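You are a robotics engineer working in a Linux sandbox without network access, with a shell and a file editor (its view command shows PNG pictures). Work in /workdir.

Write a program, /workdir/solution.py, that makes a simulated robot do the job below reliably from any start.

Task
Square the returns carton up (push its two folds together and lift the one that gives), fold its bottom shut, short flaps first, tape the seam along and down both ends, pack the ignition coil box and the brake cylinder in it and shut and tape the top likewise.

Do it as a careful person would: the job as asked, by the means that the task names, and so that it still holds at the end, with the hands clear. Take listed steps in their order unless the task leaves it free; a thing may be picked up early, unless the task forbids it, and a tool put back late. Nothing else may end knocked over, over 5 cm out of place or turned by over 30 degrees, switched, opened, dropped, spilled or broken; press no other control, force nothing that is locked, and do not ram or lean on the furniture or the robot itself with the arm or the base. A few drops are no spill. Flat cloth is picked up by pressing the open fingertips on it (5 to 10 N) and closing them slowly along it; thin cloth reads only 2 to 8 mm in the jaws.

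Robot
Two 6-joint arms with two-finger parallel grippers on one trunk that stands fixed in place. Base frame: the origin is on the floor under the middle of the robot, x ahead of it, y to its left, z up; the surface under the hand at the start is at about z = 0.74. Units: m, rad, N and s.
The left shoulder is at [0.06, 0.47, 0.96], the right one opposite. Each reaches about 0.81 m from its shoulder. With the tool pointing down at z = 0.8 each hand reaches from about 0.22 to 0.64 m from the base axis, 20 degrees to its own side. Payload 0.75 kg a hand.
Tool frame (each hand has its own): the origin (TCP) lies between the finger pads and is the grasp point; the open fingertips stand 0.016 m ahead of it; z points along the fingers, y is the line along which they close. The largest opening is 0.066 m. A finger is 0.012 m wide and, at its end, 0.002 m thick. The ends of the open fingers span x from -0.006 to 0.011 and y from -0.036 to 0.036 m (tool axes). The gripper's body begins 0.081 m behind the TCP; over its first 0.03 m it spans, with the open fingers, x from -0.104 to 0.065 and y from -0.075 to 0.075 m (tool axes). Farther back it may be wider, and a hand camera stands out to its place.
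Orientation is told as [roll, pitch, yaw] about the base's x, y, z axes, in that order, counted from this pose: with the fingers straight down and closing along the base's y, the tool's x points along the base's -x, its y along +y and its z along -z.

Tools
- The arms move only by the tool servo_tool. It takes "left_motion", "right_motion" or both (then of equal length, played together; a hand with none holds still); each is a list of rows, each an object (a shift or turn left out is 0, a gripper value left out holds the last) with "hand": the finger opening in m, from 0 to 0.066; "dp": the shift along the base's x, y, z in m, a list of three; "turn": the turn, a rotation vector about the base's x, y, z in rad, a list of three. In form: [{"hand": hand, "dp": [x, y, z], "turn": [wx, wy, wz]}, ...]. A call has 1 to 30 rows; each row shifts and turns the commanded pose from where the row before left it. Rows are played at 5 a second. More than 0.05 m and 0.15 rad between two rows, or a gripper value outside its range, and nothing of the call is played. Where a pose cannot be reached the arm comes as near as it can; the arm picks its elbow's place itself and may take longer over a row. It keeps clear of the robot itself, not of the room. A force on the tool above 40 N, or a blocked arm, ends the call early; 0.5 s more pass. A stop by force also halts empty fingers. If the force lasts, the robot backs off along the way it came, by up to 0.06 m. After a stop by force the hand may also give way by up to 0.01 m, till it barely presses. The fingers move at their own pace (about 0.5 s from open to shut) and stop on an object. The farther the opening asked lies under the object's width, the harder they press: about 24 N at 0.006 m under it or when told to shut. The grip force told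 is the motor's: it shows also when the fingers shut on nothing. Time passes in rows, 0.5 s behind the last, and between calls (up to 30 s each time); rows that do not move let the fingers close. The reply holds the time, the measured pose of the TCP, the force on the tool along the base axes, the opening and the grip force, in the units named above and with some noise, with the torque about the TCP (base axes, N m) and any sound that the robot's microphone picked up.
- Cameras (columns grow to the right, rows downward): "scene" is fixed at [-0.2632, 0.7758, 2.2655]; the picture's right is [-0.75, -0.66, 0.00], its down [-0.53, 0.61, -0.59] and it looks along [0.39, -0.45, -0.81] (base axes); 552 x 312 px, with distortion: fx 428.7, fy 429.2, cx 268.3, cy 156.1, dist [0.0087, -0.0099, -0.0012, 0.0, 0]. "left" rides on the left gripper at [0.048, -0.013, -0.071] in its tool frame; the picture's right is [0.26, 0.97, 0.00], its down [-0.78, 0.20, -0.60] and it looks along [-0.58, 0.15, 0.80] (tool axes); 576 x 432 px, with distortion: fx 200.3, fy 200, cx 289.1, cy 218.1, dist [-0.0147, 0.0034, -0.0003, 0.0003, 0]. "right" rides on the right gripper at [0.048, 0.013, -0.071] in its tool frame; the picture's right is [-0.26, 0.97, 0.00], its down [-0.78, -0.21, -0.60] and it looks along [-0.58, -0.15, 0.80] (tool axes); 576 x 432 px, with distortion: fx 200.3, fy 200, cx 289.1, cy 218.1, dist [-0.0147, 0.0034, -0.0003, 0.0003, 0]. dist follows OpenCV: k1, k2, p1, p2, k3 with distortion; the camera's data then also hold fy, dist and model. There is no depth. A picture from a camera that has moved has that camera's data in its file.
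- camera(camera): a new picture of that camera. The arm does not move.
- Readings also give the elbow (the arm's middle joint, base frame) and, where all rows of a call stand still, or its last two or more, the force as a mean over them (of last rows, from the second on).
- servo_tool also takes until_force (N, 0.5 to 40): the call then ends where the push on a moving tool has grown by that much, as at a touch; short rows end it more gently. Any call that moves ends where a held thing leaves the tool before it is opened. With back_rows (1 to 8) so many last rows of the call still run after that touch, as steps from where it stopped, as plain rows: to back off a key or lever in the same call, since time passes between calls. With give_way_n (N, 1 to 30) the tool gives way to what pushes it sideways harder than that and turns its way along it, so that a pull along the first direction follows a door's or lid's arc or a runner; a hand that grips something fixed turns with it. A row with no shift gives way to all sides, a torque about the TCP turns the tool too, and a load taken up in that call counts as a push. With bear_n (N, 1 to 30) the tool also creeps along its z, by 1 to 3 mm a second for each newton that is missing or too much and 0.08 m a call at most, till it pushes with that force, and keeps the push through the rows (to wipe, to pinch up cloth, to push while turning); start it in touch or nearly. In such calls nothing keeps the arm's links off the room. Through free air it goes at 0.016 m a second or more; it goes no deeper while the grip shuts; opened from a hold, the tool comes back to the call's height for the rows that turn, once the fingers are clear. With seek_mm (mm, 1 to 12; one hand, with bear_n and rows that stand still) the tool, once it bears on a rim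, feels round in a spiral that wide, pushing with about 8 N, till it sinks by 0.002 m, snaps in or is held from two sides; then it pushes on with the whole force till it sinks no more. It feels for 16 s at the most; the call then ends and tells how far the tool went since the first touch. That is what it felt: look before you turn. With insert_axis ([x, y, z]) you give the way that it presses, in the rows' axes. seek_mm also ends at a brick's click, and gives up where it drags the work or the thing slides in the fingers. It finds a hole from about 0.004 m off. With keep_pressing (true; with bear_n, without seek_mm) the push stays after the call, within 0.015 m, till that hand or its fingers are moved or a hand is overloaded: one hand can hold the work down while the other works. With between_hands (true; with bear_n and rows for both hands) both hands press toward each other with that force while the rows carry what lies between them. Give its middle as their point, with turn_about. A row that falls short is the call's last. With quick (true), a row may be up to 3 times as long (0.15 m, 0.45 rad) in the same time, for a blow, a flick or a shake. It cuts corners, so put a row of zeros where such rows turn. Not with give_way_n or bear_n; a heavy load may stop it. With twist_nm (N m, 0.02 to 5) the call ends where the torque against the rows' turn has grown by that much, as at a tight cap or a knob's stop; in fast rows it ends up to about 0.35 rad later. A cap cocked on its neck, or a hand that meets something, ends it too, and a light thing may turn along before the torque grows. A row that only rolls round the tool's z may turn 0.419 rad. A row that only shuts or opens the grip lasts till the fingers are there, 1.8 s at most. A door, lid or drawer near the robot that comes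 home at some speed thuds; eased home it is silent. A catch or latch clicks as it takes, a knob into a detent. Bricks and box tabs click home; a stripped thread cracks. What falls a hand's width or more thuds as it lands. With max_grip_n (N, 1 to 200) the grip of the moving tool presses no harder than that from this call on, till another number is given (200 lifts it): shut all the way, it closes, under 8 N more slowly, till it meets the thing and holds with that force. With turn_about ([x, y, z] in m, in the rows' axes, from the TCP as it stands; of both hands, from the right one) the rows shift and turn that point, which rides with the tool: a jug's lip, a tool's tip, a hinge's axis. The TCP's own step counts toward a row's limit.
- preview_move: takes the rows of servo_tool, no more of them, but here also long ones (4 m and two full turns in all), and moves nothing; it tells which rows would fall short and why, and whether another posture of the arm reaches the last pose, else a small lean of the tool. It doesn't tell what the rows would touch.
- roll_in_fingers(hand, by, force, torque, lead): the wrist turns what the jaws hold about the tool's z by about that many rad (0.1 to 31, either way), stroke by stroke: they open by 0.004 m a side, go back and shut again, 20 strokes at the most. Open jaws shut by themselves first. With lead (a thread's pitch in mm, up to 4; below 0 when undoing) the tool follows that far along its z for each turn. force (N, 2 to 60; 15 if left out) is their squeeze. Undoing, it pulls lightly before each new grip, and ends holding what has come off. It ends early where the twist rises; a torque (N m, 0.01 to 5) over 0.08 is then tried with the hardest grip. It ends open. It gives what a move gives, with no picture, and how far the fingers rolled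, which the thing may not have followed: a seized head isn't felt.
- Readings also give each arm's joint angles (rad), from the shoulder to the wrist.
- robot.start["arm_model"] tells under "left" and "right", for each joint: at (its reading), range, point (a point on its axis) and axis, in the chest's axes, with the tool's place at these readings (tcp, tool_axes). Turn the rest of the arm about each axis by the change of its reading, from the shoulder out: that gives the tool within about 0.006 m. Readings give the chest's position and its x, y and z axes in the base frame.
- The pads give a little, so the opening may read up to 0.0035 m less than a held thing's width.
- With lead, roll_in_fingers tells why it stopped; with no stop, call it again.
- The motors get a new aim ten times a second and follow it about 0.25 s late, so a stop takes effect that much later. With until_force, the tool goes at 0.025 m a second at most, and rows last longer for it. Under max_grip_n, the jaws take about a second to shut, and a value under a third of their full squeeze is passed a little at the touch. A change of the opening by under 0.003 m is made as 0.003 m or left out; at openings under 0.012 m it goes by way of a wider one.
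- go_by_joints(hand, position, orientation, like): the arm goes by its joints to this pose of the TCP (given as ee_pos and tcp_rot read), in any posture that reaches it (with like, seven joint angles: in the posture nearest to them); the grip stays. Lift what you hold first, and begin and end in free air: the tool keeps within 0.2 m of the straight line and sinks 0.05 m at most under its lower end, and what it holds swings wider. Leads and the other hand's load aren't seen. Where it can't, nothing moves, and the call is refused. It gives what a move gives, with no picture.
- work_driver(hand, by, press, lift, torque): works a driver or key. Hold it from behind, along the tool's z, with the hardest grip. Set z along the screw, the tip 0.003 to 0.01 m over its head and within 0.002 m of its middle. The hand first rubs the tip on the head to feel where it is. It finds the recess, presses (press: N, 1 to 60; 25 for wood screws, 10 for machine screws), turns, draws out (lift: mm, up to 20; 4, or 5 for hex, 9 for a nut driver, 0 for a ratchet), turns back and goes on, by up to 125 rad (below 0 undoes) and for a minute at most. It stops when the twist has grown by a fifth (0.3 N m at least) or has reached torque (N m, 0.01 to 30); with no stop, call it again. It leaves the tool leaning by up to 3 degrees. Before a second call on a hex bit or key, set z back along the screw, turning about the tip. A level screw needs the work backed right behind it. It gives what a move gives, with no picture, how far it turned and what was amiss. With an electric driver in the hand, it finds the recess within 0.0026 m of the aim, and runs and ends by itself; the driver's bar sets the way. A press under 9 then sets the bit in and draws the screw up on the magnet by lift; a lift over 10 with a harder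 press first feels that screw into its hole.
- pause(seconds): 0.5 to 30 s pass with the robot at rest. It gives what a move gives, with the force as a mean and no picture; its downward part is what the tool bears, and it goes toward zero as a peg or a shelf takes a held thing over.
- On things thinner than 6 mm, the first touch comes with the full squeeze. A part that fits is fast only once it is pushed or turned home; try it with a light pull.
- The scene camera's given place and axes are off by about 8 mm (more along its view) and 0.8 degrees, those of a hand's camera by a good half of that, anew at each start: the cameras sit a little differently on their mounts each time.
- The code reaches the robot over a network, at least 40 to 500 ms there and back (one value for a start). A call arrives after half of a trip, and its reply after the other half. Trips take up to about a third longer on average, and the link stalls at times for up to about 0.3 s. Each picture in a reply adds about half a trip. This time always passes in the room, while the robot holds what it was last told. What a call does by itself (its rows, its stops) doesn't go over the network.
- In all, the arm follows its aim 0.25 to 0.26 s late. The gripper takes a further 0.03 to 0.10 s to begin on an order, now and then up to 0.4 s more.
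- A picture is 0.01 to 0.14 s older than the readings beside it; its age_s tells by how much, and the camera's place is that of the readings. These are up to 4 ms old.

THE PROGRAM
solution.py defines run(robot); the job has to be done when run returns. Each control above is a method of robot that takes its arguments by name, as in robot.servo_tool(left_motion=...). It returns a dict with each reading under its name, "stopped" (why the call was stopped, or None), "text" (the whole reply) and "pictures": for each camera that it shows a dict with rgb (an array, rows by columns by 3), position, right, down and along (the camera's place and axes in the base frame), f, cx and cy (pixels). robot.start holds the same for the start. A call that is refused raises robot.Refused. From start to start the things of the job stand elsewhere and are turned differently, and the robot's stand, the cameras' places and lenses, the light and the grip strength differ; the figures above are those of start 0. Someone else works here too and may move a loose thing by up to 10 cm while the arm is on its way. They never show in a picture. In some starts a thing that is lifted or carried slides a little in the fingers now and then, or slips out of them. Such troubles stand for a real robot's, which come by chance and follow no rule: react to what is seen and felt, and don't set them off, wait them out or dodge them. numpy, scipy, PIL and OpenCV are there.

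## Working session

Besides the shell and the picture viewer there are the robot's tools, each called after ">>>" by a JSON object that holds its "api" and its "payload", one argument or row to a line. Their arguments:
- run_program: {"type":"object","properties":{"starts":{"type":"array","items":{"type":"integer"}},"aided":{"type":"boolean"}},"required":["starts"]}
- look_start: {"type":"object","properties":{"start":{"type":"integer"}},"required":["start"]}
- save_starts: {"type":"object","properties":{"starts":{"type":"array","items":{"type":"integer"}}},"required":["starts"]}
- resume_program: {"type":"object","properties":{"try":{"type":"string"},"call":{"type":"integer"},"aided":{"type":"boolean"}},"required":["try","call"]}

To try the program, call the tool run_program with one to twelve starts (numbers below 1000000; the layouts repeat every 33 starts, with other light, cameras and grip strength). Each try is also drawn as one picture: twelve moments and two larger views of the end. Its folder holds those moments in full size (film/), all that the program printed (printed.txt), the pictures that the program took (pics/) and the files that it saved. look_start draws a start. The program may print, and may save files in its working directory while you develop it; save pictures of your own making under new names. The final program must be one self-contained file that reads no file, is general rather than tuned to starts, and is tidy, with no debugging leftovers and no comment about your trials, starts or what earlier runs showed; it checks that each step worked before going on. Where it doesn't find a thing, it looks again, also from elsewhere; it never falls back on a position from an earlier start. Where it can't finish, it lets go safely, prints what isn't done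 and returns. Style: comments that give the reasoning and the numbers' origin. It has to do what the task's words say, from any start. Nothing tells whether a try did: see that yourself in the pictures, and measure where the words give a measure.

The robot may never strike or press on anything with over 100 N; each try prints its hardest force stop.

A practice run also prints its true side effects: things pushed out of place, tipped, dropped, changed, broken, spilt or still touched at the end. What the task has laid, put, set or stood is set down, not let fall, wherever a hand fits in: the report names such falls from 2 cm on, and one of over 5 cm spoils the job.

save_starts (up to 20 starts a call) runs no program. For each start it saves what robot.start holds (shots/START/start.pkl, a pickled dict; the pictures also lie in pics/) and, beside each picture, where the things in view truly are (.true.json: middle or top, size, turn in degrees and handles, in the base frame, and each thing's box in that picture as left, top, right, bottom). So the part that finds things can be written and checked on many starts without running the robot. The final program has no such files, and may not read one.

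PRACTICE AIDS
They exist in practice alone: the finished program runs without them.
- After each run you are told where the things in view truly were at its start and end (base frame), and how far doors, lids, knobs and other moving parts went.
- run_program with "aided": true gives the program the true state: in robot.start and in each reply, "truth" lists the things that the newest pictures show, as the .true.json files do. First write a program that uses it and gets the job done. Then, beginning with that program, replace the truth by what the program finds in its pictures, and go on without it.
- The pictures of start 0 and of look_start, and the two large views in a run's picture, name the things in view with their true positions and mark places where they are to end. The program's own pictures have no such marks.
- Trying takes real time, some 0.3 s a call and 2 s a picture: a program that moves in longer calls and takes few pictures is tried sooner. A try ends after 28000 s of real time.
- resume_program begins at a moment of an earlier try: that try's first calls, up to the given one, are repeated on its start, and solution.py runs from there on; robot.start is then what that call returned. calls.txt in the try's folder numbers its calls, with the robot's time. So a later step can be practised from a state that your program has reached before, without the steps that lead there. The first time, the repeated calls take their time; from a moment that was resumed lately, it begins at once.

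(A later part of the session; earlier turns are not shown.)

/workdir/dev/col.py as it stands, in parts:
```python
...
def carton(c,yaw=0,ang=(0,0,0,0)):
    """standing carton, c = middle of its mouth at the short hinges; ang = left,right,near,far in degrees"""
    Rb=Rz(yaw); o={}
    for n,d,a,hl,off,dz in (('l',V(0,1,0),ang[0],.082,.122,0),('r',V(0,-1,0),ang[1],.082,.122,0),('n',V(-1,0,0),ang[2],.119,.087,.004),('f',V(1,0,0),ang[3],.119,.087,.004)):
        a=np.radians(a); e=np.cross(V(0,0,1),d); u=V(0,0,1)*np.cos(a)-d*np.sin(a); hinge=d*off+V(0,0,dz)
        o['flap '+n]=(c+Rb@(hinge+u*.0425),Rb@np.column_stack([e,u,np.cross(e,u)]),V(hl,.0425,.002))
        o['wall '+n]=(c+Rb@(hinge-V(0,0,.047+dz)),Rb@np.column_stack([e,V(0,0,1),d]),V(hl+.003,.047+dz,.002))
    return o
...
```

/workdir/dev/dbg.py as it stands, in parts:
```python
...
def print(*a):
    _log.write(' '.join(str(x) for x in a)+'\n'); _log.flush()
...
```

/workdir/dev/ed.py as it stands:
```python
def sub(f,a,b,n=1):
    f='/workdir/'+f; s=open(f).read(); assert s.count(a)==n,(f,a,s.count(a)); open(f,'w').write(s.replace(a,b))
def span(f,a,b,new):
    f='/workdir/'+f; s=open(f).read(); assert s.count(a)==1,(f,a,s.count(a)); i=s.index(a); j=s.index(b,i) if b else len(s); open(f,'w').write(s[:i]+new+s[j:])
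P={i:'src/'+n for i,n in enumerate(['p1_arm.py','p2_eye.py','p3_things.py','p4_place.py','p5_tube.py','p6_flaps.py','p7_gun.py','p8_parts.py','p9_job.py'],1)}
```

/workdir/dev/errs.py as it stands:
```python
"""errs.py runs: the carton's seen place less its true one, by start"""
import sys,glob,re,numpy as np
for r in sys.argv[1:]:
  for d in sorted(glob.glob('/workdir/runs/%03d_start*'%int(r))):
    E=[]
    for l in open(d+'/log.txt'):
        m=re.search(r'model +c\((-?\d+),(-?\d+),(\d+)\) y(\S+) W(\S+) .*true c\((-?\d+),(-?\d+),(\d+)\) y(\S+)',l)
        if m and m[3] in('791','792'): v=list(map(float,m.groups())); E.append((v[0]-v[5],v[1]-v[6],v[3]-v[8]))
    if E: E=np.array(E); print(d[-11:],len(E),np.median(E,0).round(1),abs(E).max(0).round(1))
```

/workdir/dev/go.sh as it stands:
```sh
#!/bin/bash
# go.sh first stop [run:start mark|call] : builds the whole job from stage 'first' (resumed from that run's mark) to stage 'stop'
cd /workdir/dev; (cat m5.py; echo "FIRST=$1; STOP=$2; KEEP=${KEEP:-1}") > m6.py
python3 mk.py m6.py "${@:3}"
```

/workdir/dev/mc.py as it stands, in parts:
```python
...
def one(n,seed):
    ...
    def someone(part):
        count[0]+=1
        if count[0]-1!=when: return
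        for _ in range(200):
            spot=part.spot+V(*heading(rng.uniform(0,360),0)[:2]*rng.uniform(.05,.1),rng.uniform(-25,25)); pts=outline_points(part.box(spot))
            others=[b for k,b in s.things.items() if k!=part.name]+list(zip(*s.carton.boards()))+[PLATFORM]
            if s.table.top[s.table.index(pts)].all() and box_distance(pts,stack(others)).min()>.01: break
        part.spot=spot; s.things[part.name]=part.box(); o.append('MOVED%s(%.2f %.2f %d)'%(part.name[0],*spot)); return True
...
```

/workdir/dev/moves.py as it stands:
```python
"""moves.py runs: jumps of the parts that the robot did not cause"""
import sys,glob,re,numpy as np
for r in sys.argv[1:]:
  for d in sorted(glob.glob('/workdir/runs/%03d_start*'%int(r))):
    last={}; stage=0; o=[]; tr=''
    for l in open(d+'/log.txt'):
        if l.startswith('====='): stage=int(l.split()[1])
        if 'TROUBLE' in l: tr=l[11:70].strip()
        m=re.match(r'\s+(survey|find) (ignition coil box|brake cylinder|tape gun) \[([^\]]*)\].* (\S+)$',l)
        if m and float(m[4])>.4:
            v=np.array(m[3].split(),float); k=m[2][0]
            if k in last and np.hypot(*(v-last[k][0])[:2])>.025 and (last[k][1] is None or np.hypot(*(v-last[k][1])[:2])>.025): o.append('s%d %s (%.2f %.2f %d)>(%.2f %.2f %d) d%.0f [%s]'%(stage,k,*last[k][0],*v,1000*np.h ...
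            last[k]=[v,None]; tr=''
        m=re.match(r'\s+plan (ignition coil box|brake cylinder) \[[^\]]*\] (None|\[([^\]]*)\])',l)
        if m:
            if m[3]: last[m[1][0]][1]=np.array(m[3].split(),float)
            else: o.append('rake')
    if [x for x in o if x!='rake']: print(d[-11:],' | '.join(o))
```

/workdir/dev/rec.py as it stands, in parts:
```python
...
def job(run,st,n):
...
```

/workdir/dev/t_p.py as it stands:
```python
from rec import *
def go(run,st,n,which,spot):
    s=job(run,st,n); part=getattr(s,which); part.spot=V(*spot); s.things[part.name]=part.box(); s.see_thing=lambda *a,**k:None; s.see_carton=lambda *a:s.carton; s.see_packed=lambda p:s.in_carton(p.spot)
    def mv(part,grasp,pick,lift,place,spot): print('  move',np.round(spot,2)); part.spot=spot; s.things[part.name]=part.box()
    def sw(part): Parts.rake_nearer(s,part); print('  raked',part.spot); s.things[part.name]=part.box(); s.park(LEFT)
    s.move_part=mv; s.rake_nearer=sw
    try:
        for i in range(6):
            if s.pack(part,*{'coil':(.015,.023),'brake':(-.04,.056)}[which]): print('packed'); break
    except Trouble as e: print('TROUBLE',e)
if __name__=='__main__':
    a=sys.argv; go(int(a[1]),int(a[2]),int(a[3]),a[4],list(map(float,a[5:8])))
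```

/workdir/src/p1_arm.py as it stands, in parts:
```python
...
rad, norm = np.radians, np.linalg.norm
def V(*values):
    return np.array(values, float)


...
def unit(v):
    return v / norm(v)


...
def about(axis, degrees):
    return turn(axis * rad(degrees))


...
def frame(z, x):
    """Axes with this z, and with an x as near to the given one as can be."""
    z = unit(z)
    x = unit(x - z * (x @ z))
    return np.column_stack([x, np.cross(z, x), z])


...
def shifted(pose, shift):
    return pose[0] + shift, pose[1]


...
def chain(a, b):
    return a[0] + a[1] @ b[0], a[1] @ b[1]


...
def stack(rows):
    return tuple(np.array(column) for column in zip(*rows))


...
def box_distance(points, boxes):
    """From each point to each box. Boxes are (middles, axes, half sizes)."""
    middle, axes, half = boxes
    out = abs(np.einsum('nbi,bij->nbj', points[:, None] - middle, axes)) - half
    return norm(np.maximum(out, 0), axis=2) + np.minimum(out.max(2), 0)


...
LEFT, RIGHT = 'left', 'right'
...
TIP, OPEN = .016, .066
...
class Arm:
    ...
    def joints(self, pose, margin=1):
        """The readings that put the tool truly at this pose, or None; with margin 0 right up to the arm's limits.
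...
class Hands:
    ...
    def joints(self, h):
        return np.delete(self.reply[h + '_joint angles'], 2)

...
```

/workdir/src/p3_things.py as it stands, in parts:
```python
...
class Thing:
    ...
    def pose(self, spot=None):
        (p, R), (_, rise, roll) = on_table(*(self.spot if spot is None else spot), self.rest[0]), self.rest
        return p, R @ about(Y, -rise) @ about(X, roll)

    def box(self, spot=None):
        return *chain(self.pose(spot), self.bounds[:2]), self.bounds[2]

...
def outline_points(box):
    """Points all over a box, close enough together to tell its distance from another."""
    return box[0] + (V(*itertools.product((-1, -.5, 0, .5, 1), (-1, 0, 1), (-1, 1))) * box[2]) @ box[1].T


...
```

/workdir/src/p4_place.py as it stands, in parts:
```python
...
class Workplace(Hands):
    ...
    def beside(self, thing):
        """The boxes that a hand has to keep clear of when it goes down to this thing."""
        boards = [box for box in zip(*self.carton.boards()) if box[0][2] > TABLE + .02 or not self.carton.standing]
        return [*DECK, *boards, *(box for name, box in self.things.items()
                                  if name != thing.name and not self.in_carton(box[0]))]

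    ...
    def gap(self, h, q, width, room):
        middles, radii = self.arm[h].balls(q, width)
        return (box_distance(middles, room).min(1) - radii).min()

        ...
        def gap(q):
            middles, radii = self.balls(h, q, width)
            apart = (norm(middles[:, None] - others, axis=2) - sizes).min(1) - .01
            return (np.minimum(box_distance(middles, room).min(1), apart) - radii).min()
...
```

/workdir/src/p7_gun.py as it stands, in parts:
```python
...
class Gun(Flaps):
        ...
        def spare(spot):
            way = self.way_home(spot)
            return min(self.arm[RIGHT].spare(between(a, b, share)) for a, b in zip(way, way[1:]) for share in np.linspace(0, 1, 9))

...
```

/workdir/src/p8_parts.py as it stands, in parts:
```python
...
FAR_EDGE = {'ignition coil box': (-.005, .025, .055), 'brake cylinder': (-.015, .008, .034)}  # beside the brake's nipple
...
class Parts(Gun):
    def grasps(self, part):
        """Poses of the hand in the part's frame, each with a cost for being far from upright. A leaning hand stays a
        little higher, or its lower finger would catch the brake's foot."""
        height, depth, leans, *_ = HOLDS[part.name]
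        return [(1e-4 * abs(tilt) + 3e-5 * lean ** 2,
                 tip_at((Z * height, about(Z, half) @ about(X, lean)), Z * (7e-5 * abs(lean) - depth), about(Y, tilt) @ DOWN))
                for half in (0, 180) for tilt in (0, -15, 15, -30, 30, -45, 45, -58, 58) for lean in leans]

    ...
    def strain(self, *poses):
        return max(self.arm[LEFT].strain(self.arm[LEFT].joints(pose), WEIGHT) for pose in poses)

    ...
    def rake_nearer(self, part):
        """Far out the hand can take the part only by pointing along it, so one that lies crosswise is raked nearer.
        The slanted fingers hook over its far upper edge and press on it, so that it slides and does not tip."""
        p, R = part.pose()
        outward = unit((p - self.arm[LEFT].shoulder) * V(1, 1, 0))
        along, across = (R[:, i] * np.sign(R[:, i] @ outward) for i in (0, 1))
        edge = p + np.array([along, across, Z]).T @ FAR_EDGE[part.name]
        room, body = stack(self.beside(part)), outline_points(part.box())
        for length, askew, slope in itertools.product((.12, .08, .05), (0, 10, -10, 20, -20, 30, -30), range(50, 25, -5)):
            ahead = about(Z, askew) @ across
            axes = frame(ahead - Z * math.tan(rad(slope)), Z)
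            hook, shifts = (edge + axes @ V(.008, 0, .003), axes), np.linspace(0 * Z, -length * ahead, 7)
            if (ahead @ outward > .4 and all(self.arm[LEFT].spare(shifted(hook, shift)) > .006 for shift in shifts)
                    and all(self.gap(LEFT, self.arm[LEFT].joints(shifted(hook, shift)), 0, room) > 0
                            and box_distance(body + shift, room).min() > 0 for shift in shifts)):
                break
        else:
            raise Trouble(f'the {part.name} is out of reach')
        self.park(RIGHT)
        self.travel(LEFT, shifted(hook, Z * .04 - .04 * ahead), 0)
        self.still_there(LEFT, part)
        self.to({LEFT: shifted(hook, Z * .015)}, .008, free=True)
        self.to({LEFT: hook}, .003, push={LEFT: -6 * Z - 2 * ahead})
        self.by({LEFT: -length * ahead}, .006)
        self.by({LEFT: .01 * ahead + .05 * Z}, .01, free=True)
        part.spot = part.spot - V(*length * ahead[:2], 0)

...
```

```bash
cd /workdir/dev; cat > t_q.py <<'EOF'
from rec import *
s=job(101,31,536); part=s.coil; part.spot=V(.591,.048,89); s.things[part.name]=part.box()
print(s.carton.state); [print(k,b[0],b[2],np.degrees(math.atan2(b[1][1,0],b[1][0,0])).round()) for k,b in s.things.items()]
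p, R = part.pose()
outward = unit((p - s.arm[LEFT].shoulder) * V(1, 1, 0))
along, across = (R[:, i] * np.sign(R[:, i] @ outward) for i in (0, 1))
edge = p + np.array([along, across, Z]).T @ FAR_EDGE[part.name]
room, body = stack(s.beside(part)), outline_points(part.box())
print(part.bounds, box_distance(body,room).min(0).round(3))
for length, askew, slope in itertools.product((.05,), (0, 20, -20, 30, -30,-45), (50,40,30)):
    ahead = about(Z, askew) @ across
    axes = frame(ahead - Z * math.tan(rad(slope)), Z)
    hook, shifts = (edge + axes @ V(.008, 0, .003), axes), np.linspace(0 * Z, -length * ahead, 7)
    sp=min(s.arm[LEFT].spare(shifted(hook, shift)) for shift in shifts)
    print(askew,slope,round(ahead@outward,2),round(sp,3),sp>0 and round(min(s.gap(LEFT, s.arm[LEFT].joints(shifted(hook, shift)), 0, room) for shift in shifts),3),round(min(box_distance(body + shift, room).min() for shift in shifts),3))
for cost,g in s.grasps(part):
    end=chain(part.pose(),g); q=s.arm[LEFT].joints(end)
    if q is not None: print(end[1][:,2].round(2),round(s.gap(LEFT,q,OPEN,room),3),round(s.strain(end),2))
EOF
python3 t_q.py; cat ../src/p3_things.py | sed -n 1,75p
```

```text
[  0.3446  -0.0008   0.7914   0.1462  91.3208  90.4584  95.625   86.4727  94.2773 -28.3392  -0.9367 -22.8295   0.7745]
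leaflet [ 0.7533 -0.2082  0.871 ] [0.004 0.21  0.162] 7.0
plate [ 0.7563 -0.2078  0.74  ] [0.11  0.225 0.003] 7.0
tape gun [ 0.6521 -0.6511  0.768 ] [0.153  0.0624 0.028 ] -10.0
brake cylinder [ 0.3261 -0.0357  0.769 ] [0.046 0.019 0.023] 0.0
ignition coil box [0.591 0.048 0.768] [0.055 0.025 0.028] 89.0
(array([0.   , 0.   , 0.028]), array([[1., 0., 0.],
       [0., 1., 0.],
       [0., 0., 1.]]), array([0.055, 0.025, 0.028])) [0.38  0.545 0.603 0.131 0.137 0.178 0.185 0.305 0.309 0.138 0.148 0.018 0.006 0.559]
0 50 0.79 -1 False 0.006
0 40 0.79 0.005 -0.041 0.006
0 30 0.79 0.007 -0.038 0.006
20 50 0.54 -1 False 0.006
20 40 0.54 -1 False 0.006
20 30 0.54 -1 False 0.006
-20 50 0.95 0.011 -0.029 0.006
-20 40 0.95 0.018 -0.039 0.006
-20 30 0.95 0.02 -0.041 0.006
30 50 0.38 -1 False 0.006
30 40 0.38 -1 False 0.006
30 30 0.38 -1 False 0.006
-30 50 0.99 0.014 -0.018 0.006
-30 40 0.99 0.011 -0.02 0.006
-30 30 0.99 0.014 -0.014 0.006
-45 50 0.99 0.014 0.019 0.006
-45 40 0.99 0.017 0.019 0.006
-45 30 0.99 0.019 0.023 0.006


# ---------------------------------------------------------------------------------------------- the other things

CELL = .005


def green(view):
    return np.minimum((-.16 - view.red) / .08, (view.yellow + .05) / .1)


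def glossy(view, gain):
    """Tape and handle are glossy, so bright and pale pixels do not speak against them."""
    glare = (view.light > np.median(view.light[view.light > 3.5]) + .1) & (view.red > -.12)
    return np.maximum(gain, glare - 1.)


def red(view):
    return glossy(view, np.minimum((view.red - .4) / .15, (.55 - view.yellow) / .15))


def orange(view):
    return glossy(view, np.minimum(view.red / .2, (view.yellow - .55) / .2))


def blue(view):
    return (-.15 - view.yellow) / .15


def grey(view):
    return np.minimum(-np.maximum(green(view), blue(view)), (.4 - view.red - view.yellow) / .1)


def rounded(low, high, radius):
    """Points round a box with rounded edges."""
    ball = [unit(V(*d)) for d in itertools.product((-1, 0, 1), repeat=3) if any(d)]
    return (corners(block(V(*low) + radius, V(*high) - radius))[:, None] + radius * np.array(ball)).reshape(-1, 3)


def cylinder(start, end, radius):
    R = frame(V(*end) - start, V(.1, .2, .3))
    return np.array([V(*p) + radius * R @ heading(a, 0) for p in (start, end) for a in range(0, 360, 15)])


def placed(pose, solids):
    return [(pose[0] + points @ pose[1].T, colour) for points, colour in solids]


def on_table(x, y, yaw, height=0.):
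    return V(x, y, TABLE + height), about(Z, yaw)


class Thing:
    """Lies at its spot (x, y, yaw) in a rest: how high the frame of its solids is over the table, by how many
    degrees that frame's x points upward, and how far it is rolled about its x."""

    def __init__(self, name, solids, rest=(0, 0, 0)):
        self.name, self.solids, self.spot, self.rest = name, solids, None, rest
        self.colours = list(dict.fromkeys(colour for _, colour in solids if colour))
        points = np.vstack([points for points, _ in solids])
        self.bounds = block(points.min(0), points.max(0))

    def pose(self, spot=None):
        (p, R), (_, rise, roll) = on_table(*(self.spot if spot is None else spot), self.rest[0]), self.rest
        return p, R @ about(Y, -rise) @ about(X, roll)

    def box(self, spot=None):
        return *chain(self.pose(spot), self.bounds[:2]), self.bounds[2]

    def plan(self, yaw):
        """Which of its coloured solids is uppermost in each cell of the table's map round it, counted from 1."""
        shape, solids = np.zeros((81, 81), np.uint8), placed(self.pose((0, 0, yaw)), self.solids)
        for i, (points, colour) in sorted(enumerate(solids, 1), key=lambda entry: entry[1][0][:, 2].mean()):
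            if colour:
                cv2.fillConvexPoly(shape, cv2.convexHull(np.int32(points[:, 1::-1] / CELL + 40.5)), i)
```

View /workdir/runs/101_start31/film.png

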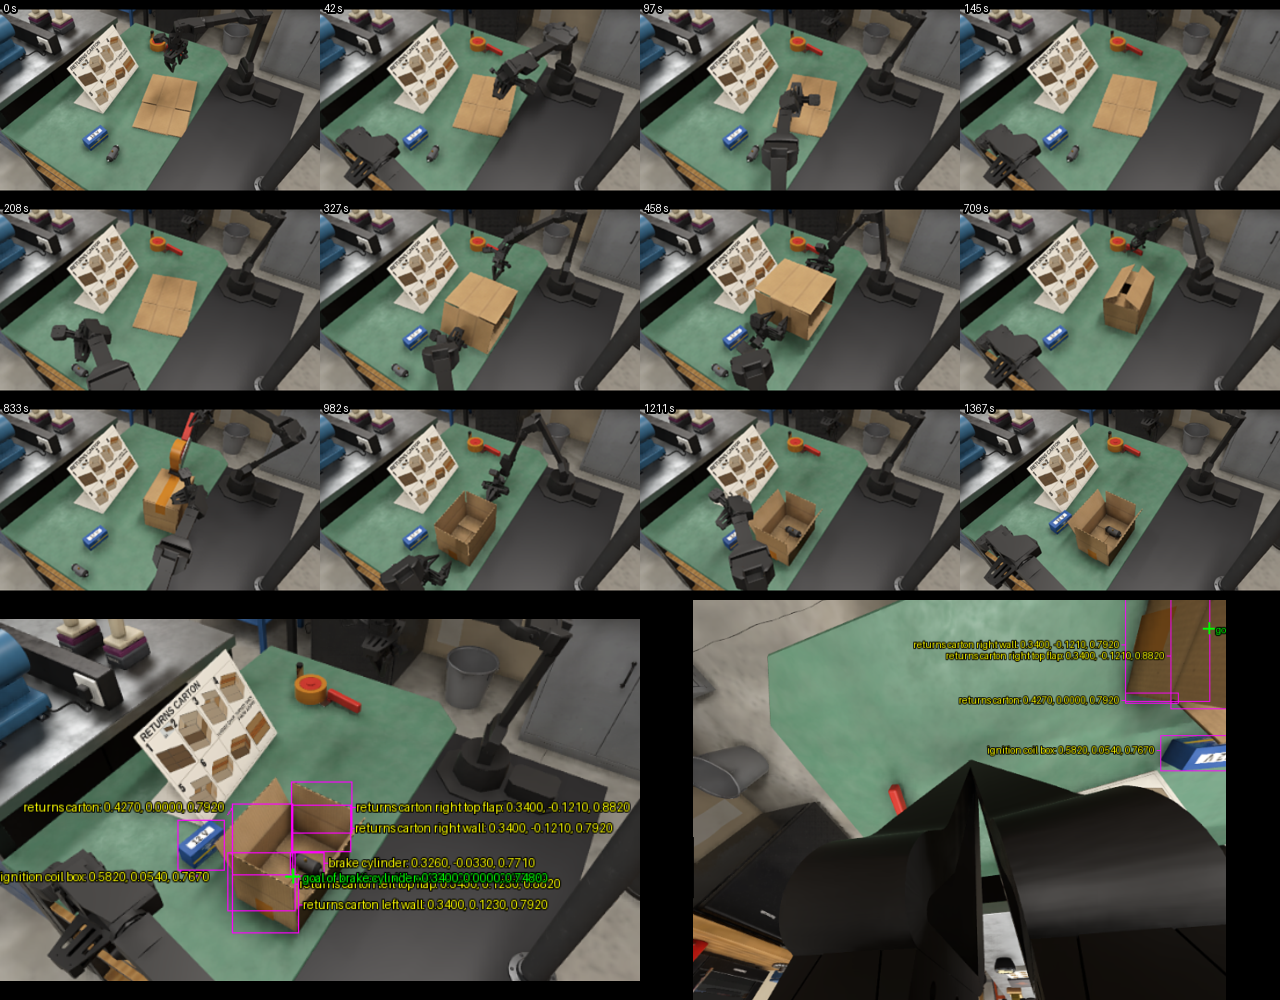

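```bash
cd /workdir/dev; cat > e_tmp.py <<'EOF'
from ed import *
sub(P[8],"""        for length, askew, slope in itertools.product((.12, .08, .05), (0, 10, -10, 20, -20, 30, -30), range(50, 25, -5)):
""","""        pulls = [*itertools.product((.12, .08, .05), (0, 10, -10, 20, -20, 30, -30)), *itertools.product([.05], (45, -45))]
        for (length, askew), slope in itertools.product(pulls, range(50, 25, -5)):
""")
EOF
python3 e_tmp.py; python3 t_p.py 101 31 536 coil .591 .048 89; sed -i 's/rng.uniform(-25,25)/rng.uniform(-10,10)/' mc.py;  (time OMP_NUM_THREADS=1 OPENBLAS_NUM_THREADS=1 timeout 560 python3 mc.py 0 10 > /tmp/mc.txt) 2>&1 | grep real; wc -l /tmp/mc.txt; grep -E 'TROUBLE|LOOP' /tmp/mc.txt; grep -c MOVED /tmp/mc.txt
```

```text
  plan ignition coil box [ 0.591  0.048 89.   ] None
  plan ignition coil box [ 0.591  0.048 89.   ] None
  raked [ 0.5563  0.084  89.    ]
  plan ignition coil box [ 0.5563  0.084  89.    ] None
  plan ignition coil box [ 0.5563  0.084  89.    ] [ 0.38  0.26 30.  ] 0.0031 [-0.85  0.   -0.53] [1.35 1.35 1.15]
  move [ 0.38  0.26 30.  ]
  plan ignition coil box [ 0.38  0.26 30.  ] [0.3315 0.0142 0.1462] 0.0145 [ 0.  0. -1.] [0.91 0.91 1.27]
  move [0.33 0.01 0.15]
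packed
real	7m21.577s
330 /tmp/mc.txt
21 b45,10>(0.62 0.20) || MOVEDb(0.64 0.12 98) RAKEb TROUBLE the brake cylinder is out of reach [seed 1 coil [0.503 0.188 6.   ] brake [ 0.635  0.118 98.867]]
21 b45,10>(0.62 0.20) || MOVEDb(0.63 0.15 89) RAKEb RAKEb TROUBLE the brake cylinder is out of reach [seed 2 coil [0.503 0.188 6.   ] brake [ 0.597  0.186 89.934]]
26 i0,0>(0.50 0.20) || b29,0>(0.28 0.24) b0,10>(0.32 -0.04) MOVEDi(0.47 0.11 96) RAKEi TROUBLE the ignition coil box is out of reach [seed 2 coil [ 0.471  0.107 96.591] brake [ 0.322 -0.04   0.   ]]
30 b29,10>(0.64 0.22) || b14,10>(0.35 -0.04) MOVEDi(0.45 0.14 -57) RAKEi TROUBLE the ignition coil box is out of reach [seed 2 coil [  0.454   0.143 -57.139] brake [ 0.348 -0.04   0.   ]]
15 b0,0>(0.50 0.24) || b0,10>(0.32 -0.04) MOVEDi(0.77 0.19 1) RAKEi TROUBLE the ignition coil box is out of reach [seed 3 coil [0.77  0.185 1.778] brake [ 0.322 -0.04   0.   ]]
15 b0,0>(0.50 0.24) || b0,10>(0.32 -0.04) i58,0>(0.44 0.24) MOVEDi(0.39 0.16 -3) RAKEi TROUBLE the ignition coil box is out of reach [seed 6 coil [ 0.393  0.165 -3.652] brake [ 0.322 -0.04   0.   ]]
 5 b29,10>(0.66 0.22) || MOVEDb(0.70 0.13 7) RAKEb TROUBLE the brake cylinder is out of reach [seed 8 coil [  0.553   0.152 -76.   ] brake [0.695 0.126 7.337]]
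273
```

```bash
cd /workdir/dev; ./go.sh 0 99; python3 dry.py 400 2>&1 | grep -E 'TROUBLE|Error|calls|Stopped'; cat f.sh; cp -r ../src ../old/src_104
```

```text
 754 calls
#!/bin/bash
# f.sh [pattern] [run] : short digest of the logs of the last run
n=${2:-$(ls /workdir/runs | tail -1 | cut -c1-3)}
for d in /workdir/runs/${n}_*; do echo "== $(basename $d)"; cat $d/log.txt $d/printed.txt | grep -E "${1:-TROUBLE|Stopped|Error|^=====|NOTE.*(stopped|thud|crack)}" | cut -c1-${3:-190}; done
```

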